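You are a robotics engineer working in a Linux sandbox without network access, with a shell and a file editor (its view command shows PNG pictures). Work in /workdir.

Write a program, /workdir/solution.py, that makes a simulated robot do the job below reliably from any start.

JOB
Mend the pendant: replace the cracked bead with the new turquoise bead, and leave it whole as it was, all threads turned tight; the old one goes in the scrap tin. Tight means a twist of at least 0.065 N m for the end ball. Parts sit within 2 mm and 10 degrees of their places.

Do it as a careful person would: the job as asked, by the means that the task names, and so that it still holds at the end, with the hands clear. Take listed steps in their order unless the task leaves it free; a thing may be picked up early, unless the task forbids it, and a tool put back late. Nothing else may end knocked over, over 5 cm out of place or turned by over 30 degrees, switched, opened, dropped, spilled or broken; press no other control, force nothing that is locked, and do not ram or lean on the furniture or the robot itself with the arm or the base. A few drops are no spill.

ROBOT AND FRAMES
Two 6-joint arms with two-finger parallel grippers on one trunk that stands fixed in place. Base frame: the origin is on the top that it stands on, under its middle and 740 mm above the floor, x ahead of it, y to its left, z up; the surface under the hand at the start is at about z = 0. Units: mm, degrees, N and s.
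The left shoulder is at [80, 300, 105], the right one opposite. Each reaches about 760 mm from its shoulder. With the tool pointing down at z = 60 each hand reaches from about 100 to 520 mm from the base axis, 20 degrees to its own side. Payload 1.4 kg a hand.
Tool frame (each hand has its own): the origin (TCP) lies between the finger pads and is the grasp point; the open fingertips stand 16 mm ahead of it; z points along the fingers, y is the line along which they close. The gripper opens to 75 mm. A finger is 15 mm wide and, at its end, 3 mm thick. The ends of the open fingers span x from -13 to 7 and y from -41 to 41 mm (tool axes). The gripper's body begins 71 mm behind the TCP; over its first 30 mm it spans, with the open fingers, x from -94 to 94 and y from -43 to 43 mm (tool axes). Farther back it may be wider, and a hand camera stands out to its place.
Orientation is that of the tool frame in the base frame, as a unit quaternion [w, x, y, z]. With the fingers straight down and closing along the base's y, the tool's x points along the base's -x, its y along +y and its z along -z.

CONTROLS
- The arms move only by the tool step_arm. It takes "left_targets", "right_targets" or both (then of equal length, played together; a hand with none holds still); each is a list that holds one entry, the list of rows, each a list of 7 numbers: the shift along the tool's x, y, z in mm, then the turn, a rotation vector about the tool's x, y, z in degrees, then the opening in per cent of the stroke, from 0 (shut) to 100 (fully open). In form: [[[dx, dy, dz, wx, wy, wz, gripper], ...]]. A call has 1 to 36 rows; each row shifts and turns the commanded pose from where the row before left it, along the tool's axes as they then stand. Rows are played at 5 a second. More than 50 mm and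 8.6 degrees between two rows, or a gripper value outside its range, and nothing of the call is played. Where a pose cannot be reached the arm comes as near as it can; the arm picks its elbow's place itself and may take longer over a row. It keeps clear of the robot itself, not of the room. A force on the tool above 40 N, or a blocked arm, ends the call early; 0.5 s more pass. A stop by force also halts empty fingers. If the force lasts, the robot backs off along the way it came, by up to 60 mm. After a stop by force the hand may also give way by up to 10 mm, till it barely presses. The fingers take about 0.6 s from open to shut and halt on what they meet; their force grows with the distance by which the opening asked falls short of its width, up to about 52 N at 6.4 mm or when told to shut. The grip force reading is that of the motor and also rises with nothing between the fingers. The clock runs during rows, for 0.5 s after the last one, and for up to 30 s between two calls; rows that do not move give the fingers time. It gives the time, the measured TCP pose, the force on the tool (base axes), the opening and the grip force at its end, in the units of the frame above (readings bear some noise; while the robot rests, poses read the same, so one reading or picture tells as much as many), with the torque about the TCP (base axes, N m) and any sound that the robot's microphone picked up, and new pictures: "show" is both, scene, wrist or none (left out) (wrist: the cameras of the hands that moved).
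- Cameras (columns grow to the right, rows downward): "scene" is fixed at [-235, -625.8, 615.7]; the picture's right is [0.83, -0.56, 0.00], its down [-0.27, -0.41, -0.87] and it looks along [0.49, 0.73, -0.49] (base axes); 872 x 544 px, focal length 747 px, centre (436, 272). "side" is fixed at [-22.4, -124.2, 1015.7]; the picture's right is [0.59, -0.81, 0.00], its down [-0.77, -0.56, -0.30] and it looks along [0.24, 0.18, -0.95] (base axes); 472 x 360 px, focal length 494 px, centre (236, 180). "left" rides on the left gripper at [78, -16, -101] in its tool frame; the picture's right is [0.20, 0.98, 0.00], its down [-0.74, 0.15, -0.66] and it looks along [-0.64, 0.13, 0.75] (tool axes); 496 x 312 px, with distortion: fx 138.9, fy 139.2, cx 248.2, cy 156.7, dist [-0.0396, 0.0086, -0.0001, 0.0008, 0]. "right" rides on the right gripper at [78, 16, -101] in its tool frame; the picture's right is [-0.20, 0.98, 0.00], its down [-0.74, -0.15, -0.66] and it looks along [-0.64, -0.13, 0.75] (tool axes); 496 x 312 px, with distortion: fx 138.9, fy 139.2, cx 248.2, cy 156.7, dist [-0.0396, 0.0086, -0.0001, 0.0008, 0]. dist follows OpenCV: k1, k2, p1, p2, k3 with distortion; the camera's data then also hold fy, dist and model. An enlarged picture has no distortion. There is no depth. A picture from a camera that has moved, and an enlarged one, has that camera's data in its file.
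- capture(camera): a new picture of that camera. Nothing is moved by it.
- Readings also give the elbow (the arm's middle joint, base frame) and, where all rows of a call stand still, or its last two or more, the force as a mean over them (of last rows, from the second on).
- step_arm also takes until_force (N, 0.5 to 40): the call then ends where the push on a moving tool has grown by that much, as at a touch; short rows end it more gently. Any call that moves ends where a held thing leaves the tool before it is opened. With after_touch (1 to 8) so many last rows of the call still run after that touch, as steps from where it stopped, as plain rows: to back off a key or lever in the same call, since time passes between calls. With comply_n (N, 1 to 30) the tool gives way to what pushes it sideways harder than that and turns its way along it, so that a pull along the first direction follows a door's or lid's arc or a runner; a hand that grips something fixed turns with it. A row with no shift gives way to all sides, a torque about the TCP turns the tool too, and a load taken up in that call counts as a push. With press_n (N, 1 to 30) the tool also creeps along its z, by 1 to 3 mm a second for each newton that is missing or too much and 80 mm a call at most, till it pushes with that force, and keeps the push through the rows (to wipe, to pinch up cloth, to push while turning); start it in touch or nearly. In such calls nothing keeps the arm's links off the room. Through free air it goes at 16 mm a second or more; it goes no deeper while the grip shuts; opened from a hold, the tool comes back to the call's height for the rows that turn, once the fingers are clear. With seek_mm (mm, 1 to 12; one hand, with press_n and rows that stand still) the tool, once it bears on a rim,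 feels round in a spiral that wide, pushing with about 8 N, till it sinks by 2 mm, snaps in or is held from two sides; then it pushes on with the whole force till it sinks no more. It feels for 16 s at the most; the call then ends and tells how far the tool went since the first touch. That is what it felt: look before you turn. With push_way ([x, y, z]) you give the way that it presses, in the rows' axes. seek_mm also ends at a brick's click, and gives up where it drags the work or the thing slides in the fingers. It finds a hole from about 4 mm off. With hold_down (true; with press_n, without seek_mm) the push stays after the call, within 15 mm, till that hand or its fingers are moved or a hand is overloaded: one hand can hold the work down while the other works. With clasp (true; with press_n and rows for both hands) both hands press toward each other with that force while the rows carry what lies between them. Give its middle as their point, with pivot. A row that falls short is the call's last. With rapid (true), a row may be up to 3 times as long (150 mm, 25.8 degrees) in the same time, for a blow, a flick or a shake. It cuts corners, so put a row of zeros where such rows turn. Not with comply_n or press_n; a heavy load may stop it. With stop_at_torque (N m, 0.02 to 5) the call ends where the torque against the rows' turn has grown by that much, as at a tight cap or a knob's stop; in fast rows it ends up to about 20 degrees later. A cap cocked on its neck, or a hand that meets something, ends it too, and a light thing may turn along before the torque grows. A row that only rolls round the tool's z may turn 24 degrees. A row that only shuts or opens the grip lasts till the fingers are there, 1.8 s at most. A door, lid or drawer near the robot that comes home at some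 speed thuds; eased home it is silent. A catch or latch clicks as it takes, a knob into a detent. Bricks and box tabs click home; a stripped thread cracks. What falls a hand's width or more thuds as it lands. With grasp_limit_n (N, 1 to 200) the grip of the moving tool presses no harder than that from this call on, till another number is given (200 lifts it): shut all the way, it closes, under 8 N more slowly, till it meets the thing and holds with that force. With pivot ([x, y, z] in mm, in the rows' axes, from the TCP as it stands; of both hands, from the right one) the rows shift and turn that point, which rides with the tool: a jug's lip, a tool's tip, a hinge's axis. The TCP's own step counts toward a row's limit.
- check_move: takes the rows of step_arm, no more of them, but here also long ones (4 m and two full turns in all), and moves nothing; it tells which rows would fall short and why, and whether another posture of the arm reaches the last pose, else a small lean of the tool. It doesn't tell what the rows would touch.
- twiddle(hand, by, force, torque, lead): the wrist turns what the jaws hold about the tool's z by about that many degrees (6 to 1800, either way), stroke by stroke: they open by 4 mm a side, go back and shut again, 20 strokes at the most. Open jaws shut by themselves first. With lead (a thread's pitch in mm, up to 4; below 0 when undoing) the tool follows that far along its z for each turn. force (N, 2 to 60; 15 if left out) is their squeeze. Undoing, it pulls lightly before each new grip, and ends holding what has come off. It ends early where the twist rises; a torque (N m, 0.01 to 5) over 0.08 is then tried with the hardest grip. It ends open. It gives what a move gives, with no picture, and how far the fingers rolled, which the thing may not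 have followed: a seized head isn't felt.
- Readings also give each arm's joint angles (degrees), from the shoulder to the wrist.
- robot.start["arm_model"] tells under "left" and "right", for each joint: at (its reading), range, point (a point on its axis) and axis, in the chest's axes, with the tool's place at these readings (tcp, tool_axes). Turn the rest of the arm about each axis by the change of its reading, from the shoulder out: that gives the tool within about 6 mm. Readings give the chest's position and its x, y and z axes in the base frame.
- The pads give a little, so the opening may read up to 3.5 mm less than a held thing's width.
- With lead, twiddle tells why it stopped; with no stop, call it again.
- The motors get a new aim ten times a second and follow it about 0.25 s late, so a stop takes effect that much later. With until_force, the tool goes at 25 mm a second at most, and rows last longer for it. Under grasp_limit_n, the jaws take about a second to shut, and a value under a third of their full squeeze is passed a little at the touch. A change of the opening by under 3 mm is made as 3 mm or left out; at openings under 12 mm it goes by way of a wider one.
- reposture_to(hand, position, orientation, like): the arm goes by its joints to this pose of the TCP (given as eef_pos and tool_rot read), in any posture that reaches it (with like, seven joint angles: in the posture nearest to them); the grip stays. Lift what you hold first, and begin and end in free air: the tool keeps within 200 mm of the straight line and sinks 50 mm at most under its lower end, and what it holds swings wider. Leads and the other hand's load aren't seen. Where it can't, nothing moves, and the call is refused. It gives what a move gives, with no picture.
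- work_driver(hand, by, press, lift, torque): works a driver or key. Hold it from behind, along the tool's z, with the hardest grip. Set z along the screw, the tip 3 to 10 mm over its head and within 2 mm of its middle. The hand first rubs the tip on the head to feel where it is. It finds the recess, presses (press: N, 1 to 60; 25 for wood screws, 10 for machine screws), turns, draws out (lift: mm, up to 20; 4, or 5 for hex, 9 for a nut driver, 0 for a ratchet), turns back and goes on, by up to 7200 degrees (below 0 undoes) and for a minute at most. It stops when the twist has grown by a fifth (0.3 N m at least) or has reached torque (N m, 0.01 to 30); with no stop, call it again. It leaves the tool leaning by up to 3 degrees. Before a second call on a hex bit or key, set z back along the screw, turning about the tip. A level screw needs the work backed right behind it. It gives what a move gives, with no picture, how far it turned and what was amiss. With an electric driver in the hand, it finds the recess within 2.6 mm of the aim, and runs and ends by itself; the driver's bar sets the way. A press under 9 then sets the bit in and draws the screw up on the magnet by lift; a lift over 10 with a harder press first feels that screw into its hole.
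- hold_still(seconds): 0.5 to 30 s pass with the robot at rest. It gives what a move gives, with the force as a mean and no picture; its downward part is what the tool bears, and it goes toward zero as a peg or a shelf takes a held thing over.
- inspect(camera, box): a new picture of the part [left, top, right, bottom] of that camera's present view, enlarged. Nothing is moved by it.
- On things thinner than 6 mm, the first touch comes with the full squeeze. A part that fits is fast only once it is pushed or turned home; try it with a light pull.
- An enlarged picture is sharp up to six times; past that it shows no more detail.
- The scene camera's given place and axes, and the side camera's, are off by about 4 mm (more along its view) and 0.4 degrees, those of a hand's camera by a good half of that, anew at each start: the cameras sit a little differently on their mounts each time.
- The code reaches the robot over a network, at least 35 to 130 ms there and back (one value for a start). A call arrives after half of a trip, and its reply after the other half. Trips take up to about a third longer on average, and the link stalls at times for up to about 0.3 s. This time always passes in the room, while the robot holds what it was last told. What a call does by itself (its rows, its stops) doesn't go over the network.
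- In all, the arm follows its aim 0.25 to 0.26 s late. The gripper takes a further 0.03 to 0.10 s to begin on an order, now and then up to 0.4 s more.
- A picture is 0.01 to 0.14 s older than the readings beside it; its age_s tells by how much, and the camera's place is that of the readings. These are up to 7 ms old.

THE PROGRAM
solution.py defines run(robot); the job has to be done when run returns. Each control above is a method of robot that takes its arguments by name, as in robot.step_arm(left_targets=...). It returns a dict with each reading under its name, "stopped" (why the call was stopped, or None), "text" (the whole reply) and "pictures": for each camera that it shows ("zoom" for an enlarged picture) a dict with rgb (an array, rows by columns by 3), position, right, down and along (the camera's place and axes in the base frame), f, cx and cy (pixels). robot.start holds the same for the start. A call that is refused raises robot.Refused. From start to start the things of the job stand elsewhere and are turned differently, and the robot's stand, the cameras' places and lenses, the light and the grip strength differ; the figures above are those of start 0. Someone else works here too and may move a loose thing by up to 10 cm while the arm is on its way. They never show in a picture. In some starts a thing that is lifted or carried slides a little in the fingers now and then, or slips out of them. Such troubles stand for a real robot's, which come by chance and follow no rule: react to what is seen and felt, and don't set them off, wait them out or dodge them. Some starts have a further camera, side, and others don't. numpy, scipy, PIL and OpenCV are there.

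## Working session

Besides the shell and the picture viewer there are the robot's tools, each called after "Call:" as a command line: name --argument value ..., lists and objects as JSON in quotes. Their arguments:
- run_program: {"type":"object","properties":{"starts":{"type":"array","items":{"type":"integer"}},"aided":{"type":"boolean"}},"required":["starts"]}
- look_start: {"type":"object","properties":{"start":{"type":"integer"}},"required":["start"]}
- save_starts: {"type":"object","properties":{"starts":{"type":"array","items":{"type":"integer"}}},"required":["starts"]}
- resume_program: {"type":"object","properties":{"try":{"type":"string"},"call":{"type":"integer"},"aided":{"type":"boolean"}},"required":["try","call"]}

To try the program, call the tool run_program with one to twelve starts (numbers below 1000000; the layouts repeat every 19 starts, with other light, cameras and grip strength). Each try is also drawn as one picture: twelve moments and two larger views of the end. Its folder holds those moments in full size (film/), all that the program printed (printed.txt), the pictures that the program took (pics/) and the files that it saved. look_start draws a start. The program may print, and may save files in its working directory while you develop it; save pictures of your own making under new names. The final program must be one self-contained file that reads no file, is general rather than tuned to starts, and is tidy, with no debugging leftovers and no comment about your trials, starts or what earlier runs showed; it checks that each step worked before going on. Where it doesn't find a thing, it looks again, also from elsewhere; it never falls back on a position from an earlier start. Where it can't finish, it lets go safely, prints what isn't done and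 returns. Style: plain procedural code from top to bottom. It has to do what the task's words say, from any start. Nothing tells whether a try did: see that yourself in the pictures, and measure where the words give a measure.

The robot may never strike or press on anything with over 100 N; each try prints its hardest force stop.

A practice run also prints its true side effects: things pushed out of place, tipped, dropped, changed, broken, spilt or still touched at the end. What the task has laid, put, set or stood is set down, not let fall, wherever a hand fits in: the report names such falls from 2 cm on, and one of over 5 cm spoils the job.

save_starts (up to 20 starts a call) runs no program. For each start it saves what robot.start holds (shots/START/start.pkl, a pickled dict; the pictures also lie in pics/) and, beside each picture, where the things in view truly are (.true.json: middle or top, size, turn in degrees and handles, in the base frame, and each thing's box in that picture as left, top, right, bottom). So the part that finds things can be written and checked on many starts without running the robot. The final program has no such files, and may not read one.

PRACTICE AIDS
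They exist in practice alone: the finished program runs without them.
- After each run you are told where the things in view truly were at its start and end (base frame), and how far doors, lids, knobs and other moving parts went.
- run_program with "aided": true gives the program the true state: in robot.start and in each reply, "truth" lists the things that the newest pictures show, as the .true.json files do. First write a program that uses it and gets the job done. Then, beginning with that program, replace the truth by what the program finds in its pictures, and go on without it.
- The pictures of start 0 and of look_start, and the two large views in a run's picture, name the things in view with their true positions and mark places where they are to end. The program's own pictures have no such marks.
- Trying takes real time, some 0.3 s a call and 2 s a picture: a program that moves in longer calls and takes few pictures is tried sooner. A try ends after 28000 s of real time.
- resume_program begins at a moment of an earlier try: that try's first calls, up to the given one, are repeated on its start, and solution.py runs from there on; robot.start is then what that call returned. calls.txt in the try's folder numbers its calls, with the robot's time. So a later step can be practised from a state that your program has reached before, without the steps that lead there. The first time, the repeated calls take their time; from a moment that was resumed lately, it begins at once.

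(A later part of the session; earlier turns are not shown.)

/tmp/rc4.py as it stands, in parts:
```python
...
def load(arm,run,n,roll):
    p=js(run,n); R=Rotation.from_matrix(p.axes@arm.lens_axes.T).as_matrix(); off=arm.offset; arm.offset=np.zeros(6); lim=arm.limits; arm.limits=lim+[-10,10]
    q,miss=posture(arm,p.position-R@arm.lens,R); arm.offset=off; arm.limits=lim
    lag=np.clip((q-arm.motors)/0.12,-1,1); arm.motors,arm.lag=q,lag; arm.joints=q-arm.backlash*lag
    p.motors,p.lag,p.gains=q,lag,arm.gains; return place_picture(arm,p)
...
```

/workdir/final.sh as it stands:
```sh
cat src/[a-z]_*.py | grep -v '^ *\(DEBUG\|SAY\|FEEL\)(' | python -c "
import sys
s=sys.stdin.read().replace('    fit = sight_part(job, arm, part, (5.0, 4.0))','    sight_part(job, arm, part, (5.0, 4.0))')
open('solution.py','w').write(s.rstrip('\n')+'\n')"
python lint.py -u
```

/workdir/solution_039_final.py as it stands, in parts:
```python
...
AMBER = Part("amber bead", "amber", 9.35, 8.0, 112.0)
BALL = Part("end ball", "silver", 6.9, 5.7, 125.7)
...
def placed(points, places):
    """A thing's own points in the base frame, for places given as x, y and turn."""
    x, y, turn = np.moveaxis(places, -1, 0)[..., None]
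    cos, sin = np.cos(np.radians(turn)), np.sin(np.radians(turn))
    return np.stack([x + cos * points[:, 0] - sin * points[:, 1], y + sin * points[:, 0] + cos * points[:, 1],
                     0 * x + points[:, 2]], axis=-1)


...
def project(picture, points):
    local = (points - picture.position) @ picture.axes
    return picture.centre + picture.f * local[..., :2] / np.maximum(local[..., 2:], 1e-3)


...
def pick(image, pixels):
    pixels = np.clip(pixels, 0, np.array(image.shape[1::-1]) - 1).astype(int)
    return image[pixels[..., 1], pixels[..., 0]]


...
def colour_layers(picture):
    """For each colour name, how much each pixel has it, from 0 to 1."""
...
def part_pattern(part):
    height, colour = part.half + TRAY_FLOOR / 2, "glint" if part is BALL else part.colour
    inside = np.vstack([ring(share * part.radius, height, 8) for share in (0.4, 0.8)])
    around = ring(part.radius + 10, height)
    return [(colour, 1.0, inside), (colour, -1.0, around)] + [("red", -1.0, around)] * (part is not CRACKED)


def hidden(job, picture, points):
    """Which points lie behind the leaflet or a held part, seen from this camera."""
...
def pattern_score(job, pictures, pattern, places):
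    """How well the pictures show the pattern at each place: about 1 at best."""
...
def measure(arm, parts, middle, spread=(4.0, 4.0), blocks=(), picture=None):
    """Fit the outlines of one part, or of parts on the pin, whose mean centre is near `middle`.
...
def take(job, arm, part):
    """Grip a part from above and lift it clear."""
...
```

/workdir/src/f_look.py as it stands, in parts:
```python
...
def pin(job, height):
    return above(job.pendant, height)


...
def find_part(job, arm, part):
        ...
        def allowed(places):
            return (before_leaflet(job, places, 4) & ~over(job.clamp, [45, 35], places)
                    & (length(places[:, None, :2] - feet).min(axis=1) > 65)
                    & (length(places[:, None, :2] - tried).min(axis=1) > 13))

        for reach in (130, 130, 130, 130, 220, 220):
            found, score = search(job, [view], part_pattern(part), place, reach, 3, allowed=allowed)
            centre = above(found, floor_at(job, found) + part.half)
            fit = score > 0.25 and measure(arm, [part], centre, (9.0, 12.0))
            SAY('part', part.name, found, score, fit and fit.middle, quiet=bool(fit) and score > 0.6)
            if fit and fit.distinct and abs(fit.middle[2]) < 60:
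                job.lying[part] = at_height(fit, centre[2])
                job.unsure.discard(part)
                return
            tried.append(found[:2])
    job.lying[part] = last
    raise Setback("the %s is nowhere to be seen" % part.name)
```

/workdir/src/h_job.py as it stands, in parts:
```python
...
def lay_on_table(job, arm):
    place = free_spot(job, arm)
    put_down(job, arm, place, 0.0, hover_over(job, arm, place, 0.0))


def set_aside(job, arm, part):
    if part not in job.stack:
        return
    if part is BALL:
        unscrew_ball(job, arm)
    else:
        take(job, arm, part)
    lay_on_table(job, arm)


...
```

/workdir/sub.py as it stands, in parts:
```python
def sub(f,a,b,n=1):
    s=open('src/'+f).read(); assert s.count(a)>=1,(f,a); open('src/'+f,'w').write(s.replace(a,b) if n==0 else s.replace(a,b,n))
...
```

View /workdir/tmp/a.png

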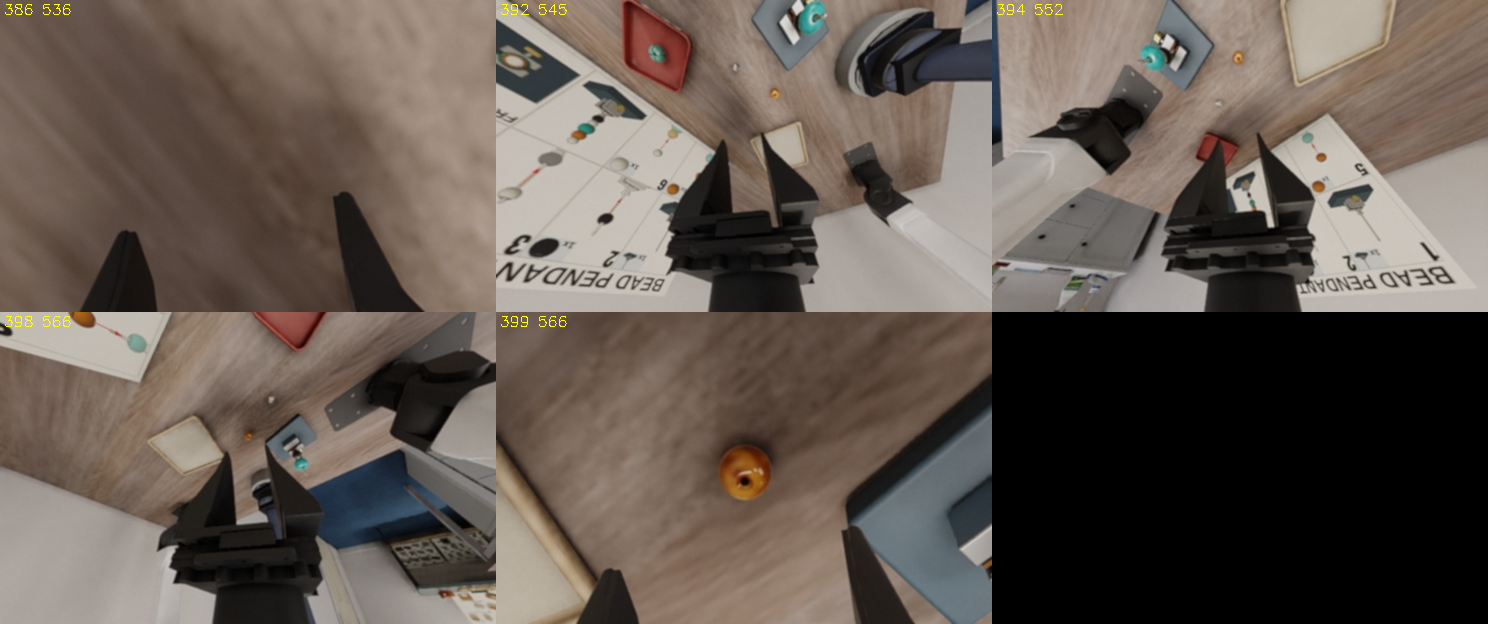

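```bash
cd /workdir && cat > /tmp/am.py <<'E'
import sys,pickle; sys.path.insert(0,'/workdir')
from solution_039_final import *
for n in (14,21,28):
    d=pickle.load(open(f'/workdir/runs/039_start29/s{n}_amber.pkl','rb'))
    p=SimpleNamespace(**d['pics'][0]); p.layers={}
    job=SimpleNamespace(leaflet=d['leaflet'])
    pl=d['r'][0][None]
    print(n,d['r'],p.gains,p.position)
    for c,w,pts in part_pattern(AMBER):
        P=placed(pts,pl); px=project(p,P)
        print(c,w,pick(colour_layers(p)[c],px).round(1),hidden(job,p,P).sum(), pattern_score(job,[p],[(c,w,pts)],pl))
    px=project(p,np.r_[pl[0,:2],8.]).astype(int); print((p.rgb*p.gains)[px[1]-1:px[1]+2,px[0]-1:px[0]+2].reshape(-1,3).round())
E
python /tmp/am.py
```

```text
14 (array([145.2627206 , -46.29589667,   0.        ]), np.float64(0.19401932843627212)) [1.18644068 1.1875     1.18518519] [ 134.21569343 -139.19902268  273.66274104]
amber 1.0 [[0.9 0.8 1.  0.8 0.  0.  0.3 0.6 0.  0.  0.  0.3 0.4 0.  0.2 0. ]] 0 [0.30116219]
amber -1.0 [[0. 0. 0. 0. 0. 0. 0. 0. 0. 0. 0. 0.]] 0 [-0.05357143]
red -1.0 [[0. 0. 0. 0. 0. 0. 0. 0. 0. 0. 0. 0.]] 0 [-0.05357143]
[[211. 152.  81.]
 [241. 190. 122.]
 [253. 207. 145.]
 [219. 162.  83.]
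 [234. 180. 110.]
 [225. 179. 115.]
 [215. 152.  72.]
 [211. 153.  78.]
 [183. 128.  58.]]
21 (array([145.2627206 , -43.29589667,   0.        ]), np.float64(0.1513319177484862)) [1.18644068 1.1875     1.18518519] [129.42832611 -28.10166596 272.90776829]
amber 1.0 [[0.5 0.5 0.5 0.1 0.  0.  0.6 0.9 0.  0.  0.  0.3 0.7 0.  0.5 0.1]] 0 [0.25847477]
amber -1.0 [[0. 0. 0. 0. 0. 0. 0. 0. 0. 0. 0. 0.]] 0 [-0.05357143]
red -1.0 [[0. 0. 0. 0. 0. 0. 0. 0. 0. 0. 0. 0.]] 0 [-0.05357143]
[[228. 189. 141.]
 [238. 197. 136.]
 [238. 190. 115.]
 [170. 131.  88.]
 [197. 154. 100.]
 [225. 177. 105.]
 [138.  93.  49.]
 [167. 121.  66.]
 [215. 163.  92.]]
28 (array([145.6377206 , -48.17089667,   0.        ]), np.float64(0.40122058821739537)) [1.18644068 1.1875     1.18518519] [ 245.00958541 -138.47528099  271.42434525]
amber 1.0 [[0.8 0.8 1.  1.  0.7 0.4 0.5 0.9 0.5 0.2 0.6 0.7 0.2 0.  0.4 0.6]] 0 [0.50859962]
amber -1.0 [[0. 0. 0. 0. 0. 0. 0. 0. 0. 0. 0. 0.]] 0 [-0.05368952]
red -1.0 [[0. 0. 0. 0. 0. 0. 0. 0. 0. 0. 0. 0.]] 0 [-0.05368952]
[[117.  61.  24.]
 [125.  65.  26.]
 [125.  65.  27.]
 [136.  76.  34.]
 [154.  93.  49.]
 [159. 100.  53.]
 [148.  88.  41.]
 [167. 109.  63.]
 [180. 122.  71.]]
```

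```bash
cd /workdir && for d in runs/039_start*; do echo $d $(grep -E '^## drift' $d/moves.txt | awk '{print $(NF-1)"/"$NF}' | tr '\n' ' '); done; grep -h -E '^## on pin' runs/039_start*/moves.txt | cut -c1-120; grep -h '^## tour' runs/039_start*/moves.txt | awk '{printf "%s/%s/%s ", $3,$4,$5} $3==10{print ""}'; echo; grep -h '   fit' runs/039_start*/moves.txt | python -c "
import sys,re,collections
D=collections.defaultdict(list)
for l in sys.stdin:
    t=l.split(); parts=[x.split(':') for x in t[3:] if ':' in x]
    if len(parts)>1 and float(t[2][1:])>0.45:
        for n,c,v in parts:
            if int(c)>20: D[n].append(float(v))
import numpy as np
for k,v in D.items(): print(k,len(v),np.percentile(v,[0,1,5,50]).round(2))
"
```

```text
runs/039_start0 7.2/0.69 6.9/1.04 3.33/0.5
runs/039_start1 -0.39/3.67 0.36/1.35 6.64/1.05 8.28/0.88 3.64/0.9
runs/039_start10 7.65/1.11 9.48/0.42 2.35/0.54
runs/039_start105 7.32/0.51 8.06/0.5 1.97/0.92
runs/039_start17 7.65/0.37 8.07/0.58 3.24/0.41
runs/039_start18 7.26/1.27 9.16/0.7 2.61/1.14
runs/039_start2 6.27/0.61 7.33/0.93 3.16/0.34
runs/039_start29 7.06/0.73 8.86/1.08 2.96/0.46
runs/039_start3 7.03/0.44 7.33/0.61 1.63/1.76
runs/039_start4 -3.13/2.14 -3.11/1.6 -2.78/0.27 -2.83/2.25 -2.69/1.86 -2.97/1.34 -3.36/0.52 5.26/6.31 9.41/1.36 8.82/1.07 2.69/1.25
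runs/039_start48 8.62/0.62 6.96/0.48 2.3/0.46
runs/039_start6 0.17/0.84 1.66/0.14 -2.68/0.62 6.33/0.35 6.93/0.74 2.78/0.73
## on pin? turquoise bead (array([-0.27, -0.39,  0.  ]), np.True_)
## on pin? amber bead (array([-0.52, -0.08,  0.  ]), np.True_)
## on pin? turquoise bead (array([-0.65,  0.51,  0.  ]), np.True_)
## on pin? amber bead (array([-0.17, -0.22,  0.  ]), np.True_)
## on pin? turquoise bead (array([-0.28, -0.5 ,  0.  ]), np.True_)
## on pin? amber bead (array([0.16, 0.07, 0.  ]), np.True_)
## on pin? turquoise bead (array([-1.05, -0.32,  0.  ]), np.True_)
## on pin? amber bead (array([-0.44, -0.93,  0.  ]), np.True_)
## on pin? turquoise bead (array([-0.04,  0.71,  0.  ]), np.True_)
## on pin? amber bead (array([-0.15,  0.14,  0.  ]), np.True_)
## on pin? turquoise bead (array([-0.13, -0.13,  0.  ]), np.True_)
## on pin? amber bead (array([-0.51,  0.19,  0.  ]), np.True_)
## on pin? turquoise bead (array([-0.65, -0.26,  0.  ]), np.True_)
## on pin? amber bead (array([0.01, 0.9 , 0.  ]), np.True_)
## on pin? turquoise bead (array([-0.16, -0.01,  0.  ]), np.True_)
## on pin? amber bead (array([ 0.19, -0.31,  0.  ]), np.True_)
## on pin? turquoise bead (array([-1.1 ,  0.06,  0.  ]), np.True_)
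## on pin? amber bead (array([0.32, 0.56, 0.  ]), np.True_)
## on pin? turquoise bead (array([ 0.61, -0.57,  0.  ]), np.True_)
## on pin? amber bead (array([1.63, 0.55, 0.  ]), np.True_)
## on pin? turquoise bead (array([-0.44,  0.38,  0.  ]), np.True_)
## on pin? amber bead (array([0.27, 0.81, 0.  ]), np.True_)
## on pin? turquoise bead (array([-0.12, -0.25, -0.  ]), np.True_)
## on pin? amber bead (array([-0.97, -0.27,  0.  ]), np.True_)
14/True/0.02 13/True/0.18 12/True/0.48 11/True/0.96 10/True/1.09 
14/True/0.18 13/True/0.2 12/True/0.23 11/True/0.21 10/True/0.21 
14/True/0.36 13/True/0.32 12/True/0.46 11/True/0.45 10/True/0.48 
14/True/0.19 13/True/0.3 12/True/0.6 11/True/0.88 10/True/0.94 
14/True/0.17 13/True/0.43 12/True/0.9 11/True/1.06 10/True/1.01 
14/True/0.29 13/True/0.43 12/True/0.73 11/True/0.83 10/True/0.89 
14/True/0.28 13/True/0.44 12/True/0.51 11/True/0.57 10/True/0.62 
14/True/0.11 13/True/0.14 12/True/0.25 11/True/0.23 10/True/0.25 
14/True/0.12 13/True/0.18 12/True/0.2 11/True/0.31 10/True/0.26 
14/True/0.12 13/True/0.13 12/True/0.17 11/True/0.17 10/True/0.19 
14/True/0.15 13/True/0.17 12/True/0.22 11/True/0.43 10/True/0.39 
14/True/0.12 13/True/0.19 12/True/0.33 11/True/0.32 10/True/0.28 

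cra 252 [0.39 0.49 0.66 0.82]
amb 360 [0.38 0.61 0.82 0.91]
ony 446 [0.44 0.76 0.81 0.94]
spa 427 [0.   0.   0.   0.13]
end 72 [0.16 0.19 0.23 0.87]
tur 168 [0.79 0.81 0.85 0.9 ]
```

```bash
cd /workdir && for d in runs/03[3-9]_start*; do [ -f $d/moves.txt ] && echo $d $(grep -E '^## (take (tur|amb|end)|pin )' $d/moves.txt | awk '$2=="take"{printf "| %s L%s ", substr($3,1,3),$6} $2=="pin"{printf "p"}'); done | cut -c6-200
```

```text
033_start21 | amb L0.0 | tur L0.0 p| amb L0.0 p| end L0.0 pp
033_start28 | amb L0.0 | tur L0.0 p| amb L0.0 p| end L0.0 p
034_start1 pppppppppppppppppppppppppppppp
034_start23 pppppppppppppppppppppppppppppp
034_start25 pppppppppppppppppppppppppppppp
034_start3 pppppppppppppppppppppppppppppp
034_start4 pppppppppppppppppppppppppppppp
034_start42 pppppppppppppppppppppppppppppp
034_start44 pppppppppppppppppppppppppppppp
034_start6 pppppppppppppppppppppppppppppp
034_start8 pppppppppppppppppppppppppppppp
035_start33 | amb L0.0 | tur L0.0 p| amb L0.0 p| end L0.0 p
035_start34 | amb L0.0 | tur L0.0 p| amb L0.0 p| end L0.0 pppppp| end L0.0 p
035_start35 | amb L0.0 | tur L0.0 p| amb L0.0 p| end L0.0 p
035_start36 | amb L0.0 | tur L0.0 p| amb L0.0 pp| end L0.0 p
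035_start37 | amb L0.0 | tur L0.0 p| amb L0.0 p| end L0.0 p
035_start38 | amb L0.0 | tur L12.5 pp| amb L0.0 p| end L0.0 p
035_start41 | amb L0.0 | tur L0.0 pp| amb L0.0 p| end L0.0 p
035_start42 | amb L6.5 | tur L31.5 pp| amb L4.0 p| end L4.0 p
035_start44 | amb L0.0 | tur L22.5 p| amb L0.0 pp| end L0.0 p
035_start46 | amb L0.0 | tur L0.0 p| amb L0.0 p| end L0.0 p
035_start61 | amb L6.5 | tur L31.5 ppp| amb L4.0 p| end L4.0 p
035_start63 | amb L0.0 | tur L22.5 p| amb L0.0 pp| end L0.0 p
036_start39 | amb L0.0 | tur L32.5 pp| amb L0.0 p
036_start40 | amb L0.0 | tur L0.0 p| amb L0.0 p| end L0.0 p
036_start43 | amb L0.0 | tur L0.0 p| amb L0.0 p| end L0.0 p
036_start45 | amb L0.0 | tur L0.0 p| amb L0.0 p| end L0.0 p
036_start47 | amb L0.0 | tur L0.0 p| amb L0.0 p| end L0.0 p
036_start48 | amb L0.0 | tur L0.0 p| amb L0.0 p| end L0.0 p
036_start49 | amb L0.0 | tur L0.0 p| amb L0.0 p| end L0.0 p
036_start50 | amb L0.0 | tur L0.0 p| amb L0.0 p| end L0.0 p
036_start51 | amb L0.0 | tur L0.0 p| amb L0.0 p| end L0.0 p
036_start53 | amb L0.0 | tur L0.0 pp| amb L0.0 p| end L0.0 p
036_start57 | amb L0.0 | tur L0.0 p| amb L0.0 p| end L0.0 p
036_start80 | amb L6.5 | tur L31.5 pp| amb L4.0 p| end L4.0 p
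038_start105 | amb L0.0 | tur L0.0 p
039_start0 | amb L0.0 | tur L0.0 p| amb L0.0 p| end L0.0 p
039_start1 | amb L0.0 | tur L32.5 ppp| amb L0.0 p| end L0.0 p
039_start10 | amb L0.0 | tur L0.0 p| amb L0.0 p| end L0.0 p
039_start105 | amb L0.0 | tur L0.0 p| amb L0.0 p| end L0.0 p
039_start17 | amb L0.0 | tur L0.0 p| amb L0.0 p| end L0.0 p
039_start18 | amb L0.0 | tur L0.0 p| amb L0.0 p| end L0.0 p
039_start2 | amb L0.0 | tur L0.0 p| amb L0.0 p| end L0.0 p
039_start29 | amb L0.0 | tur L0.0 p| amb L0.0 p| end L0.0 p
039_start3 | amb L0.0 | tur L0.0 p| amb L0.0 p| end L0.0 p
039_start4 | amb L6.5 | tur L31.5 pppppppp| tur L4.0 p| amb L4.0 p| end L4.0 p
039_start48 | amb L0.0 | tur L0.0 p| amb L0.0 p| end L0.0 p
039_start6 | amb L0.0 | tur L22.5 pppp| amb L0.0 p| end L0.0 p
```

```bash
cd /workdir && cp -r src src_039 && cat > /tmp/e1.py <<'E'
from sub import *
sub('src/f_look.py','fit = score > 0.25 and measure(arm, [part], centre, (9.0, 12.0))','fit = score > (0.25 if part is BALL else 0.05) and measure(arm, [part], centre, (9.0, 12.0))')
sub('src/h_job.py','''def set_aside(job, arm, part):''','''def take_upright(job, arm, part):
    """Take a part for the pin.  If the hand has to lean far to get at it, move it to a better place first."""
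    take(job, arm, part)
    if arm.lean > job.lean + 15:
        lay_on_table(job, arm)
        take(job, arm, part)


def set_aside(job, arm, part):''')
sub('src/h_job.py','''        take(job, arm, part)
        roll =''','''        take_upright(job, arm, part)
        roll =''')
sub('src/h_job.py','''        take(job, arm, part)
        start_thread''','''        take_upright(job, arm, part)
        start_thread''')
E
PYTHONPATH=. python /tmp/e1.py && diff -r src src_039; sh final.sh; sh build.sh dbg.py
```

```text
Traceback (most recent call last):
  File "/tmp/e1.py", line 2, in <module>
    sub('src/f_look.py','fit = score > 0.25 and measure(arm, [part], centre, (9.0, 12.0))','fit = score > (0.25 if part is BALL else 0.05) and measure(arm, [part], centre, (9.0, 12.0))')
    ~~~^^^^^^^^^^^^^^^^^^^^^^^^^^^^^^^^^^^^^^^^^^^^^^^^^^^^^^^^^^^^^^^^^^^^^^^^^^^^^^^^^^^^^^^^^^^^^^^^^^^^^^^^^^^^^^^^^^^^^^^^^^^^^^^^^^^^^^^^^^^^^^^^^^^^^^^^^^^^^^^^^^^^^^^^^^^^^^^^^^^
  File "/workdir/sub.py", line 2, in sub
    s=open('src/'+f).read(); assert s.count(a)>=1,(f,a); open('src/'+f,'w').write(s.replace(a,b) if n==0 else s.replace(a,b,n))
      ~~~~^^^^^^^^^^
FileNotFoundError: [Errno 2] No such file or directory: 'src/src/f_look.py'
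```

Call:
run_program --starts '[1,20,39,58,4,23,42,61,6,25,44,29]' --aided true

```text
start 1: the program ran to its end; ended at 1709 s after 1734 calls; force stops 0; side effects: none; picture: runs/040_start1/film.png
truly, at the start (base frame, mm): pendant clamp middle [261.0, 102.0, 63.0], turned -82.0 degrees; onyx bead middle [261.0, 102.0, 66.0], turned -82.0 degrees; spacer bead middle [261.0, 102.0, 79.0], turned -82.0 degrees; turquoise bead middle [216.0, 189.0, 16.0], turned 40.0 degrees; amber bead middle [261.0, 102.0, 112.0], turned -82.0 degrees; end ball middle [261.0, 102.0, 126.0], turned -82.0 degrees; cracked bead middle [261.0, 102.0, 94.0], turned -82.0 degrees; scrap tin top [207.0, -84.0, 4.0], turned -97.0 degrees; bead tray middle [220.0, 240.0, 7.0], turned -90.0 degrees; leaflet middle [425.0, 145.0, 133.0], turned -93.0 degrees; scrap tin middle [207.0, -84.0, 9.0], turned -97.0 degrees
truly, at the end (base frame, mm): pendant clamp middle [261.0, 103.0, 63.0], turned -82.0 degrees; onyx bead middle [261.0, 103.0, 66.0], turned -82.0 degrees; spacer bead middle [261.0, 103.0, 79.0], turned -82.0 degrees; turquoise bead middle [170.0, 66.0, 11.0], turned 83.0 degrees; amber bead middle [168.0, 110.0, 8.0], turned -127.0 degrees; end ball middle [199.0, 19.0, 6.0], turned -174.0 degrees; cracked bead middle [209.0, -86.0, 14.0], turned -136.0 degrees; scrap tin top [207.0, -84.0, 4.0], turned -97.0 degrees; bead tray middle [220.0, 240.0, 7.0], turned -90.0 degrees; leaflet middle [425.0, 145.0, 133.0], turned -93.0 degrees; scrap tin middle [207.0, -84.0, 9.0], turned -97.0 degrees
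0.17 -0.43]
pin turquoise bead [0, 1.2, 0] [-0.39  1.5   0.74]
pin turquoise bead [0, -1.2, 0] [-0.95 -0.53 -0.35]
pin turquoise bead [2.8, 0, 0] [0.59 0.13 0.04]
pin turquoise bead [-2.8, 0, 0] [-4.7  -0.06  0.46]
Setback: the turquoise bead doesn't go onto the pin
874.0 21.8 [265.52  97.04 145.02] turqu(263, 99, 139)y72t92
pin turquoise bead [0, 0, 0] [-1.25 -0.13 -1.41]
pin turquoise bead [0, 0, 0] [ 0.6  -0.72 -0.27]
pin turquoise bead [1.4, 0, 0] [ 0.8  -0.75  0.05]
pin turquoise bead [-1.4, 0, 0] [-2.77  0.4   0.18]
pin turquoise bead [0, 1.2, 0] [-1.38  2.32  0.15]
pin turquoise bead [0, -1.2, 0] [-0.6  -0.15 -0.24]
pin turquoise bead [2.8, 0, 0] [ 2.47  0.45 -0.01]
pin turquoise bead [-2.8, 0, 0] [-2.22 -0.21 -0.  ]
Setback: the turquoise bead doesn't go onto the pin
1093.6 21.8 [263.09  97.75 147.9 ] turqu(260, 100, 141)y28t89
pin turquoise bead [0, 0, 0] [-0.7  -0.45 -0.53]
pin turquoise bead [0, 0, 0] [-0.47 -1.07 -0.3 ]
pin turquoise bead [1.4, 0, 0] [ 0.88 -0.42 -0.3 ]
pin turquoise bead [-1.4, 0, 0] [-1.85 -0.04  0.47]
pin turquoise bead [0, 1.2, 0] [0.06 1.63 0.11]
pin turquoise bead [0, -1.2, 0] [ 0.13 -2.   -0.21]
pin turquoise bead [2.8, 0, 0] [2.07 0.06 0.48]
pin turquoise bead [-2.8, 0, 0] [-2.32  0.7  -0.03]
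Setback: the turquoise bead doesn't go onto the pin
1272.5 22.0 [264.16 101.75 143.16] turqu(262, 105, 139)y125t90
pin turquoise bead [0, 0, 0] [-0.3  -0.61 -0.85]
pin turquoise bead [0, 0, 0] [0.28 0.24 0.14]
pin turquoise bead [1.4, 0, 0] [1.5  0.27 0.28]
pin turquoise bead [-1.4, 0, 0] [-1.2  -0.37  0.07]
pin turquoise bead [0, 1.2, 0] [0.39 1.65 0.1 ]
pin turquoise bead [0, -1.2, 0] [ 0.42 -0.11 -0.36]
pin turquoise bead [2.8, 0, 0] [ 2.65 -0.44  0.33]
pin turquoise bead [-2.8, 0, 0] [-2.91  0.81 -0.14]
Setback: the turquoise bead doesn't go onto the pin
1466.4 21.8 [261.91  97.94 146.7 ] turqu(258, 101, 139)y1t86
pin turquoise bead [0, 0, 0] [ 0.12 -0.19 -0.71]
pin turquoise bead [0, 0, 0] [-0.13 -0.51 -0.19]
pin turquoise bead [1.4, 0, 0] [1.68 1.07 0.31]
pin turquoise bead [-1.4, 0, 0] [-1.14 -0.59 -0.27]
pin turquoise bead [0, 1.2, 0] [-0.23  0.76  0.07]
pin turquoise bead [0, -1.2, 0] [-0.47 -1.43  0.15]
pin turquoise bead [2.8, 0, 0] [ 2.55 -0.37 -0.28]
pin turquoise bead [-2.8, 0, 0] [-2.85 -1.37  0.23]
Setback: the turquoise bead doesn't go onto the pin
1679.0 21.8 [266.98  99.38 146.7 ] turqu(264, 102, 140)y172t89
Not done: thread on the turquoise bead
Not done: thread on the amber bead
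Not done: screw on the end ball

start 20: the program ran to its end; ended at 1120 s after 797 calls; force stops 0; side effects: none; picture: runs/040_start20/film.png
truly, at the start (base frame, mm): pendant clamp middle [261.0, 102.0, 63.0], turned -82.0 degrees; onyx bead middle [261.0, 102.0, 66.0], turned -82.0 degrees; spacer bead middle [261.0, 102.0, 79.0], turned -82.0 degrees; turquoise bead middle [216.0, 189.0, 16.0], turned 40.0 degrees; amber bead middle [261.0, 102.0, 112.0], turned -82.0 degrees; end ball middle [261.0, 102.0, 126.0], turned -82.0 degrees; cracked bead middle [261.0, 102.0, 94.0], turned -82.0 degrees; scrap tin top [207.0, -84.0, 4.0], turned -97.0 degrees; bead tray middle [220.0, 240.0, 7.0], turned -90.0 degrees; leaflet middle [425.0, 145.0, 133.0], turned -93.0 degrees; scrap tin middle [207.0, -84.0, 9.0], turned -97.0 degrees
truly, at the end (base frame, mm): pendant clamp middle [260.0, 102.0, 63.0], turned -82.0 degrees; onyx bead middle [261.0, 102.0, 65.0], turned -83.0 degrees; spacer bead middle [261.0, 102.0, 79.0], turned -83.0 degrees; turquoise bead middle [261.0, 102.0, 94.0], turned 76.0 degrees; amber bead middle [261.0, 102.0, 112.0], turned -84.0 degrees; end ball middle [260.0, 102.0, 126.0], turned -125.0 degrees; cracked bead middle [207.0, -85.0, 14.0], turned -134.0 degrees; scrap tin top [207.0, -84.0, 4.0], turned -97.0 degrees; bead tray middle [220.0, 240.0, 7.0], turned -90.0 degrees; leaflet middle [425.0, 145.0, 133.0], turned -93.0 degrees; scrap tin middle [207.0, -84.0, 9.0], turned -97.0 degrees
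Setback: the turquoise bead isn't where it was
473.3 37.2 [219.96 194.31  58.22] turqu(224, 266, 16)y37t0
pin end ball [0, 0, 0] [ 0.05 -0.13  3.18]
The pendant is mended; the twist read at the end ball was 0.13 N m.

start 39: the program ran to its end; ended at 1133 s after 876 calls; force stops 0; side effects: none; picture: runs/040_start39/film.png
truly, at the start (base frame, mm): pendant clamp middle [261.0, 102.0, 63.0], turned -82.0 degrees; onyx bead middle [261.0, 102.0, 66.0], turned -82.0 degrees; spacer bead middle [261.0, 102.0, 79.0], turned -82.0 degrees; turquoise bead middle [216.0, 189.0, 16.0], turned 40.0 degrees; amber bead middle [261.0, 102.0, 112.0], turned -82.0 degrees; end ball middle [261.0, 102.0, 126.0], turned -82.0 degrees; cracked bead middle [261.0, 102.0, 94.0], turned -82.0 degrees; scrap tin top [207.0, -84.0, 4.0], turned -97.0 degrees; bead tray middle [220.0, 240.0, 7.0], turned -90.0 degrees; leaflet middle [425.0, 145.0, 133.0], turned -93.0 degrees; scrap tin middle [207.0, -84.0, 9.0], turned -97.0 degrees
truly, at the end (base frame, mm): pendant clamp middle [261.0, 102.0, 63.0], turned -82.0 degrees; onyx bead middle [261.0, 102.0, 65.0], turned -83.0 degrees; spacer bead middle [261.0, 102.0, 79.0], turned -84.0 degrees; turquoise bead middle [261.0, 102.0, 94.0], turned 80.0 degrees; amber bead middle [261.0, 103.0, 112.0], turned -88.0 degrees; end ball middle [261.0, 102.0, 126.0], turned -131.0 degrees; cracked bead middle [207.0, -86.0, 14.0], turned -135.0 degrees; scrap tin top [207.0, -84.0, 4.0], turned -97.0 degrees; bead tray middle [220.0, 240.0, 7.0], turned -90.0 degrees; leaflet middle [425.0, 145.0, 133.0], turned -93.0 degrees; scrap tin middle [207.0, -84.0, 9.0], turned -97.0 degrees
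pin turquoise bead [0, 0, 0] [-2.14 -0.51 -0.41]
Setback: the amber bead isn't where it was
549.6 32.8 [181.57  79.91  52.57] amber(185, 146, 8)y-136t0
part amber bead [188.29 144.35   0.  ] 0.53 [188.55 144.59  11.13]
pin end ball [0, 0, 0] [ 0.1  -0.07  3.21]
The pendant is mended; the twist read at the end ball was 0.12 N m.

start 58: the program ran to its end; ended at 1041 s after 773 calls; force stops 0; side effects: none; picture: runs/040_start58/film.png
truly, at the start (base frame, mm): pendant clamp middle [261.0, 102.0, 63.0], turned -82.0 degrees; onyx bead middle [261.0, 102.0, 66.0], turned -82.0 degrees; spacer bead middle [261.0, 102.0, 79.0], turned -82.0 degrees; turquoise bead middle [216.0, 189.0, 16.0], turned 40.0 degrees; amber bead middle [261.0, 102.0, 112.0], turned -82.0 degrees; end ball middle [261.0, 102.0, 126.0], turned -82.0 degrees; cracked bead middle [261.0, 102.0, 94.0], turned -82.0 degrees; scrap tin top [207.0, -84.0, 4.0], turned -97.0 degrees; bead tray middle [220.0, 240.0, 7.0], turned -90.0 degrees; leaflet middle [425.0, 145.0, 133.0], turned -93.0 degrees; scrap tin middle [207.0, -84.0, 9.0], turned -97.0 degrees
truly, at the end (base frame, mm): pendant clamp middle [261.0, 102.0, 63.0], turned -82.0 degrees; onyx bead middle [261.0, 102.0, 65.0], turned -83.0 degrees; spacer bead middle [261.0, 102.0, 79.0], turned -83.0 degrees; turquoise bead middle [260.0, 102.0, 94.0], turned -81.0 degrees; amber bead middle [260.0, 102.0, 112.0], turned -84.0 degrees; end ball middle [261.0, 102.0, 126.0], turned -125.0 degrees; cracked bead middle [209.0, -80.0, 14.0], turned -136.0 degrees; scrap tin top [207.0, -84.0, 4.0], turned -97.0 degrees; bead tray middle [220.0, 239.0, 7.0], turned -90.0 degrees; leaflet middle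 [425.0, 145.0, 133.0], turned -93.0 degrees; scrap tin middle [207.0, -84.0, 9.0], turned -97.0 degrees
pin end ball [0, 0, 0] [ 0.19 -1.03  3.62]
The pendant is mended; the twist read at the end ball was 0.13 N m.

start 4: the program ran to its end; ended at 1193 s after 927 calls; force stops 0; side effects: none; picture: runs/040_start4/film.png
truly, at the start (base frame, mm): pendant clamp middle [435.0, 160.0, 63.0], turned 141.0 degrees; onyx bead middle [435.0, 160.0, 66.0], turned 141.0 degrees; spacer bead middle [435.0, 160.0, 79.0], turned 141.0 degrees; turquoise bead middle [582.0, 50.0, 16.0], turned -84.0 degrees; amber bead middle [435.0, 160.0, 112.0], turned 141.0 degrees; end ball middle [435.0, 160.0, 126.0], turned 141.0 degrees; cracked bead middle [435.0, 160.0, 94.0], turned 141.0 degrees; scrap tin top [292.0, 59.0, 4.0], turned 152.0 degrees; leaflet middle [345.0, -162.0, 133.0], turned -177.0 degrees; scrap tin middle [292.0, 59.0, 9.0], turned 152.0 degrees; bead tray middle [587.0, 48.0, 7.0], turned -171.0 degrees
truly, at the end (base frame, mm): pendant clamp middle [435.0, 160.0, 63.0], turned 141.0 degrees; onyx bead middle [435.0, 160.0, 65.0], turned 140.0 degrees; spacer bead middle [435.0, 160.0, 79.0], turned 139.0 degrees; turquoise bead middle [435.0, 160.0, 94.0], turned -74.0 degrees; amber bead middle [435.0, 160.0, 112.0], turned 146.0 degrees; end ball middle [435.0, 160.0, 126.0], turned 79.0 degrees; cracked bead middle [291.0, 60.0, 14.0], turned 138.0 degrees; scrap tin top [292.0, 59.0, 4.0], turned 152.0 degrees; leaflet middle [345.0, -162.0, 133.0], turned -177.0 degrees; scrap tin middle [292.0, 59.0, 9.0], turned 152.0 degrees; bead tray middle [588.0, 48.0, 7.0], turned -171.0 degrees
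pin turquoise bead [0, 0, 0] [-1.01  0.6  -2.39]
pin turquoise bead [0, 0, 0] [-2.3  -0.05 -2.08]
pin turquoise bead [1.4, 0, 0] [-2.78 -0.77 -1.64]
pin turquoise bead [-1.4, 0, 0] [-4.7   0.62 -0.17]
pin turquoise bead [0, 1.2, 0] [-2.5  1.  -1.3]
pin turquoise bead [0, -1.2, 0] [-2.6  -1.43 -1.82]
pin turquoise bead [2.8, 0, 0] [ 5.64 -0.04  6.11]
pin end ball [0, 0, 0] [ 0.43 -0.95  2.2 ]
settled 0 [-0.56  0.   -2.48] vain [ 1.12 -0.93  1.02]
The pendant is mended; the twist read at the end ball was 0.14 N m.

start 23: the program ran to its end; ended at 1294 s after 1047 calls; force stops 0; side effects: none; picture: runs/040_start23/film.png
truly, at the start (base frame, mm): pendant clamp middle [435.0, 160.0, 63.0], turned 141.0 degrees; onyx bead middle [435.0, 160.0, 66.0], turned 141.0 degrees; spacer bead middle [435.0, 160.0, 79.0], turned 141.0 degrees; turquoise bead middle [582.0, 50.0, 16.0], turned -84.0 degrees; amber bead middle [435.0, 160.0, 112.0], turned 141.0 degrees; end ball middle [435.0, 160.0, 126.0], turned 141.0 degrees; cracked bead middle [435.0, 160.0, 94.0], turned 141.0 degrees; scrap tin top [292.0, 59.0, 4.0], turned 152.0 degrees; leaflet middle [345.0, -162.0, 133.0], turned -177.0 degrees; scrap tin middle [292.0, 59.0, 9.0], turned 152.0 degrees; bead tray middle [587.0, 48.0, 7.0], turned -171.0 degrees
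truly, at the end (base frame, mm): pendant clamp middle [434.0, 160.0, 63.0], turned 140.0 degrees; onyx bead middle [434.0, 160.0, 65.0], turned 140.0 degrees; spacer bead middle [434.0, 160.0, 79.0], turned 139.0 degrees; turquoise bead middle [435.0, 159.0, 94.0], turned -81.0 degrees; amber bead middle [435.0, 160.0, 112.0], turned 128.0 degrees; end ball middle [434.0, 160.0, 126.0], turned 51.0 degrees; cracked bead middle [291.0, 60.0, 14.0], turned 130.0 degrees; scrap tin top [292.0, 59.0, 4.0], turned 152.0 degrees; leaflet middle [345.0, -162.0, 133.0], turned -177.0 degrees; scrap tin middle [292.0, 59.0, 9.0], turned 152.0 degrees; bead tray middle [588.0, 48.0, 7.0], turned -171.0 degrees
settled 0 [-1.82  1.02 -1.55] vain [ 0.66 -0.42  0.1 ]
hold fit False
hold fit False
pin turquoise bead [0, 0, 0] [-0.41 -0.28 -0.82]
hold fit False
pin turquoise bead [0, 0, 0] [-1.54 -0.19  0.03]
hold fit False
pin turquoise bead [1.4, 0, 0] [-0.53 -0.47 -0.5 ]
hold fit False
drift turquoise bead 6.67 5.47
pin turquoise bead [-1.4, 0, 0] [-2.12  0.58  9.12]
drift turquoise bead 6.92 5.96
pin turquoise bead [0, 1.2, 0] [-1.43  1.88  8.99]
drift turquoise bead 7.84 5.27
pin turquoise bead [0, -1.2, 0] [-0.76 -1.94  9.66]
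pin turquoise bead [2.8, 0, 0] [ 0.43  0.15 -1.8 ]
hold fit False
drift turquoise bead 6.73 4.31
pin turquoise bead [-2.8, 0, 0] [-2.26 -0.15  9.28]
Setback: the turquoise bead doesn't go onto the pin
685.5 21.0 [438.8  159.99 146.55] turqu(448, 154, 137)y-93t2
hold fit False
settled 4 [-3.26  0.09 -1.46] vain [-1.12  0.5   3.81]
pin end ball [0, 0, 0] [ 0.31 -0.61  3.28]
The pendant is mended; the twist read at the end ball was 0.12 N m.

start 42: the program ran to its end; ended at 1294 s after 1030 calls; force stops 0; side effects: none; picture: runs/040_start42/film.png
truly, at the start (base frame, mm): pendant clamp middle [435.0, 160.0, 63.0], turned 141.0 degrees; onyx bead middle [435.0, 160.0, 66.0], turned 141.0 degrees; spacer bead middle [435.0, 160.0, 79.0], turned 141.0 degrees; turquoise bead middle [582.0, 50.0, 16.0], turned -84.0 degrees; amber bead middle [435.0, 160.0, 112.0], turned 141.0 degrees; end ball middle [435.0, 160.0, 126.0], turned 141.0 degrees; cracked bead middle [435.0, 160.0, 94.0], turned 141.0 degrees; scrap tin top [292.0, 59.0, 4.0], turned 152.0 degrees; leaflet middle [345.0, -162.0, 133.0], turned -177.0 degrees; scrap tin middle [292.0, 59.0, 9.0], turned 152.0 degrees; bead tray middle [587.0, 48.0, 7.0], turned -171.0 degrees
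truly, at the end (base frame, mm): pendant clamp middle [434.0, 160.0, 63.0], turned 141.0 degrees; onyx bead middle [434.0, 160.0, 65.0], turned 141.0 degrees; spacer bead middle [434.0, 160.0, 79.0], turned 142.0 degrees; turquoise bead middle [435.0, 160.0, 94.0], turned -164.0 degrees; amber bead middle [434.0, 159.0, 112.0], turned 156.0 degrees; end ball middle [434.0, 160.0, 126.0], turned 82.0 degrees; cracked bead middle [292.0, 63.0, 14.0], turned 138.0 degrees; scrap tin top [292.0, 59.0, 4.0], turned 152.0 degrees; leaflet middle [345.0, -162.0, 133.0], turned -177.0 degrees; scrap tin middle [292.0, 59.0, 9.0], turned 152.0 degrees; bead tray middle [601.0, 48.0, 7.0], turned -175.0 degrees
settled 1 [-0.22 -0.3  -2.54] vain [0.32 0.12 0.49]
hold fit False
hold fit False
drift turquoise bead 9.97 4.46
drift turquoise bead 9.68 3.9
drift turquoise bead 7.97 4.95
pin turquoise bead [1.4, 0, 0] [ 1.03 -1.17  8.71]
drift turquoise bead 6.33 2.7
pin turquoise bead [-1.4, 0, 0] [-0.27  0.71  7.6 ]
seat turquoise bead [ 7.91 -1.84 -6.93]
on pin? turquoise bead None
Setback: the turquoise bead isn't seen on the pin
590.1 37.1 [438.02 153.59 134.75] turqu(500, 82, 10)y132t180
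on pin? turquoise bead None
on pin? turquoise bead None
on pin? turquoise bead None
Setback: the fingers missed the turquoise bead
651.5 37.1 [491.93  64.09  27.39] 
pin turquoise bead [0, 0, 0] [-1.73  2.36 -0.79]
pin end ball [0, 0, 0] [ 0.01 -0.42  2.98]
The pendant is mended; the twist read at the end ball was 0.14 N m.

start 61: the program ran to its end; ended at 1115 s after 872 calls; force stops 0; side effects: none; picture: runs/040_start61/film.png
truly, at the start (base frame, mm): pendant clamp middle [435.0, 160.0, 63.0], turned 141.0 degrees; onyx bead middle [435.0, 160.0, 66.0], turned 141.0 degrees; spacer bead middle [435.0, 160.0, 79.0], turned 141.0 degrees; turquoise bead middle [582.0, 50.0, 16.0], turned -84.0 degrees; amber bead middle [435.0, 160.0, 112.0], turned 141.0 degrees; end ball middle [435.0, 160.0, 126.0], turned 141.0 degrees; cracked bead middle [435.0, 160.0, 94.0], turned 141.0 degrees; scrap tin top [292.0, 59.0, 4.0], turned 152.0 degrees; leaflet middle [345.0, -162.0, 133.0], turned -177.0 degrees; scrap tin middle [292.0, 59.0, 9.0], turned 152.0 degrees; bead tray middle [587.0, 48.0, 7.0], turned -171.0 degrees
truly, at the end (base frame, mm): pendant clamp middle [435.0, 159.0, 63.0], turned 141.0 degrees; onyx bead middle [435.0, 160.0, 65.0], turned 143.0 degrees; spacer bead middle [435.0, 160.0, 79.0], turned 145.0 degrees; turquoise bead middle [435.0, 159.0, 94.0], turned -96.0 degrees; amber bead middle [435.0, 160.0, 112.0], turned 156.0 degrees; end ball middle [435.0, 159.0, 126.0], turned 86.0 degrees; cracked bead middle [295.0, 60.0, 14.0], turned 141.0 degrees; scrap tin top [292.0, 59.0, 4.0], turned 152.0 degrees; leaflet middle [345.0, -162.0, 133.0], turned -177.0 degrees; scrap tin middle [292.0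, 59.0, 9.0], turned 152.0 degrees; bead tray middle [588.0, 48.0, 7.0], turned -171.0 degrees
drift turquoise bead -2.16 3.57
pin turquoise bead [0, 0, 0] [-4.01 -0.72 -0.07]
drift turquoise bead 7.87 2.64
pin end ball [0, 0, 0] [ 0.22 -1.34 -0.38]
pin end ball [0, 0, 0] [0.61 0.18 2.54]
The pendant is mended; the twist read at the end ball was 0.16 N m.

start 6: the program ran to its end; ended at 1199 s after 900 calls; force stops 0; side effects: none; picture: runs/040_start6/film.png
truly, at the start (base frame, mm): pendant clamp middle [129.0, -28.0, 63.0], turned -63.0 degrees; onyx bead middle [129.0, -28.0, 66.0], turned -63.0 degrees; spacer bead middle [129.0, -28.0, 79.0], turned -63.0 degrees; turquoise bead middle [319.0, 138.0, 10.0], turned -6.0 degrees; amber bead middle [129.0, -28.0, 112.0], turned -63.0 degrees; end ball middle [129.0, -28.0, 126.0], turned -63.0 degrees; cracked bead middle [129.0, -28.0, 94.0], turned -63.0 degrees; scrap tin top [223.0, -186.0, 4.0], turned -60.0 degrees; scrap tin middle [223.0, -186.0, 9.0], turned -60.0 degrees; bead tray middle [226.0, 129.0, 7.0], turned -99.0 degrees; leaflet middle [460.0, -73.0, 133.0], turned -91.0 degrees
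truly, at the end (base frame, mm): pendant clamp middle [129.0, -28.0, 63.0], turned -63.0 degrees; onyx bead middle [129.0, -29.0, 65.0], turned -64.0 degrees; spacer bead middle [129.0, -29.0, 79.0], turned -65.0 degrees; turquoise bead middle [129.0, -29.0, 94.0], turned 71.0 degrees; amber bead middle [129.0, -29.0, 112.0], turned -60.0 degrees; end ball middle [129.0, -28.0, 126.0], turned -96.0 degrees; cracked bead middle [221.0, -190.0, 14.0], turned -117.0 degrees; scrap tin top [222.0, -187.0, 4.0], turned -60.0 degrees; scrap tin middle [222.0, -187.0, 9.0], turned -60.0 degrees; bead tray middle [226.0, 129.0, 7.0], turned -99.0 degrees; leaflet middle [460.0, -73.0, 133.0], turned -91.0 degrees
settled 14 [1.35 1.97 3.37] vain [-3.11  1.88  7.04]
hold turquoise bead None [ 0.03  0.   13.47] was [ 2.2  -0.   11.35] size 13.69 y 13.47 21.1
drift turquoise bead -1.17 2.65
pin turquoise bead [0, 0, 0] [-2.99 -0.05 -0.03]
pin end ball [0, 0, 0] [ 0.36 -0.46  2.28]
The pendant is mended; the twist read at the end ball was 0.13 N m.

start 25: the program ran to its end; ended at 1065 s after 813 calls; force stops 0; side effects: none; picture: runs/040_start25/film.png
truly, at the start (base frame, mm): pendant clamp middle [129.0, -28.0, 63.0], turned -63.0 degrees; onyx bead middle [129.0, -28.0, 66.0], turned -63.0 degrees; spacer bead middle [129.0, -28.0, 79.0], turned -63.0 degrees; turquoise bead middle [319.0, 138.0, 10.0], turned -6.0 degrees; amber bead middle [129.0, -28.0, 112.0], turned -63.0 degrees; end ball middle [129.0, -28.0, 126.0], turned -63.0 degrees; cracked bead middle [129.0, -28.0, 94.0], turned -63.0 degrees; scrap tin top [223.0, -186.0, 4.0], turned -60.0 degrees; scrap tin middle [223.0, -186.0, 9.0], turned -60.0 degrees; bead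 tray middle [226.0, 129.0, 7.0], turned -99.0 degrees; leaflet middle [460.0, -73.0, 133.0], turned -91.0 degrees
truly, at the end (base frame, mm): pendant clamp middle [129.0, -28.0, 63.0], turned -64.0 degrees; onyx bead middle [129.0, -29.0, 65.0], turned -64.0 degrees; spacer bead middle [129.0, -29.0, 79.0], turned -65.0 degrees; turquoise bead middle [128.0, -28.0, 94.0], turned 60.0 degrees; amber bead middle [129.0, -28.0, 112.0], turned -65.0 degrees; end ball middle [129.0, -28.0, 126.0], turned -99.0 degrees; cracked bead middle [223.0, -189.0, 14.0], turned -104.0 degrees; scrap tin top [222.0, -187.0, 4.0], turned -60.0 degrees; scrap tin middle [222.0, -187.0, 9.0], turned -60.0 degrees; bead tray middle [226.0, 129.0, 7.0], turned -99.0 degrees; leaflet middle [460.0, -73.0, 133.0], turned -91.0 degrees
pin turquoise bead [0, 0, 0] [-0.18 -0.3  -0.17]
pin end ball [0, 0, 0] [ 0.79 -0.25  0.57]
The pendant is mended; the twist read at the end ball was 0.14 N m.

start 44: the program ran to its end; ended at 1073 s after 835 calls; force stops 0; side effects: none; picture: runs/040_start44/film.png
truly, at the start (base frame, mm): pendant clamp middle [129.0, -28.0, 63.0], turned -63.0 degrees; onyx bead middle [129.0, -28.0, 66.0], turned -63.0 degrees; spacer bead middle [129.0, -28.0, 79.0], turned -63.0 degrees; turquoise bead middle [319.0, 138.0, 10.0], turned -6.0 degrees; amber bead middle [129.0, -28.0, 112.0], turned -63.0 degrees; end ball middle [129.0, -28.0, 126.0], turned -63.0 degrees; cracked bead middle [129.0, -28.0, 94.0], turned -63.0 degrees; scrap tin top [223.0, -186.0, 4.0], turned -60.0 degrees; scrap tin middle [223.0, -186.0, 9.0], turned -60.0 degrees; bead tray middle [226.0, 129.0, 7.0], turned -99.0 degrees; leaflet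 middle [460.0, -73.0, 133.0], turned -91.0 degrees
truly, at the end (base frame, mm): pendant clamp middle [129.0, -28.0, 63.0], turned -63.0 degrees; onyx bead middle [129.0, -28.0, 65.0], turned -64.0 degrees; spacer bead middle [129.0, -28.0, 79.0], turned -65.0 degrees; turquoise bead middle [129.0, -28.0, 94.0], turned 71.0 degrees; amber bead middle [129.0, -28.0, 112.0], turned -75.0 degrees; end ball middle [129.0, -28.0, 126.0], turned -98.0 degrees; cracked bead middle [221.0, -191.0, 14.0], turned -105.0 degrees; scrap tin top [222.0, -187.0, 4.0], turned -61.0 degrees; scrap tin middle [222.0, -187.0, 9.0], turned -61.0 degrees; bead tray middle [226.0, 129.0, 7.0], turned -99.0 degrees; leaflet middle [460.0, -73.0, 133.0], turned -91.0 degrees
pin turquoise bead [0, 0, 0] [-0.33  0.04  0.59]
pin turquoise bead [0, 0, 0] [-2.57 -0.16 -0.35]
pin turquoise bead [1.4, 0, 0] [ 3.43 -0.45  9.64]
pin end ball [0, 0, 0] [ 0.62 -0.22  2.4 ]
The pendant is mended; the twist read at the end ball was 0.13 N m.

start 29: the program ran to its end; ended at 1036 s after 780 calls; force stops 0; side effects: none; picture: runs/040_start29/film.png
truly, at the start (base frame, mm): pendant clamp middle [81.0, -119.0, 63.0], turned -86.0 degrees; onyx bead middle [81.0, -119.0, 66.0], turned -86.0 degrees; spacer bead middle [81.0, -119.0, 79.0], turned -86.0 degrees; turquoise bead middle [190.0, 90.0, 16.0], turned 164.0 degrees; amber bead middle [81.0, -119.0, 112.0], turned -86.0 degrees; end ball middle [81.0, -119.0, 126.0], turned -86.0 degrees; cracked bead middle [81.0, -119.0, 94.0], turned -86.0 degrees; scrap tin top [254.0, -228.0, 4.0], turned -71.0 degrees; scrap tin middle [254.0, -228.0, 9.0], turned -71.0 degrees; leaflet middle [447.0, -184.0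, 133.0], turned -88.0 degrees; bead tray middle [212.0, 78.0, 7.0], turned -106.0 degrees
truly, at the end (base frame, mm): pendant clamp middle [79.0, -118.0, 63.0], turned -85.0 degrees; onyx bead middle [80.0, -118.0, 65.0], turned -85.0 degrees; spacer bead middle [80.0, -118.0, 79.0], turned -86.0 degrees; turquoise bead middle [80.0, -118.0, 94.0], turned -110.0 degrees; amber bead middle [80.0, -118.0, 112.0], turned -87.0 degrees; end ball middle [79.0, -118.0, 126.0], turned -132.0 degrees; cracked bead middle [254.0, -227.0, 14.0], turned -133.0 degrees; scrap tin top [254.0, -228.0, 4.0], turned -71.0 degrees; scrap tin middle [254.0, -228.0, 9.0], turned -71.0 degrees; bead tray middle [212.0, 78.0, 7.0], turned -106.0 degrees; leaflet middle [447.0, -184.0, 133.0], turned -88.0 degrees
hold turquoise bead None [-0.6   0.   12.03] was [-0.65  0.    9.74] size 13.6 y 12.03 21.1
pin amber bead [0, 0, 0] [-0.58  1.85  0.39]
pin end ball [0, 0, 0] [-0.37 -0.    3.67]
The pendant is mended; the twist read at the end ball was 0.13 N m.
```

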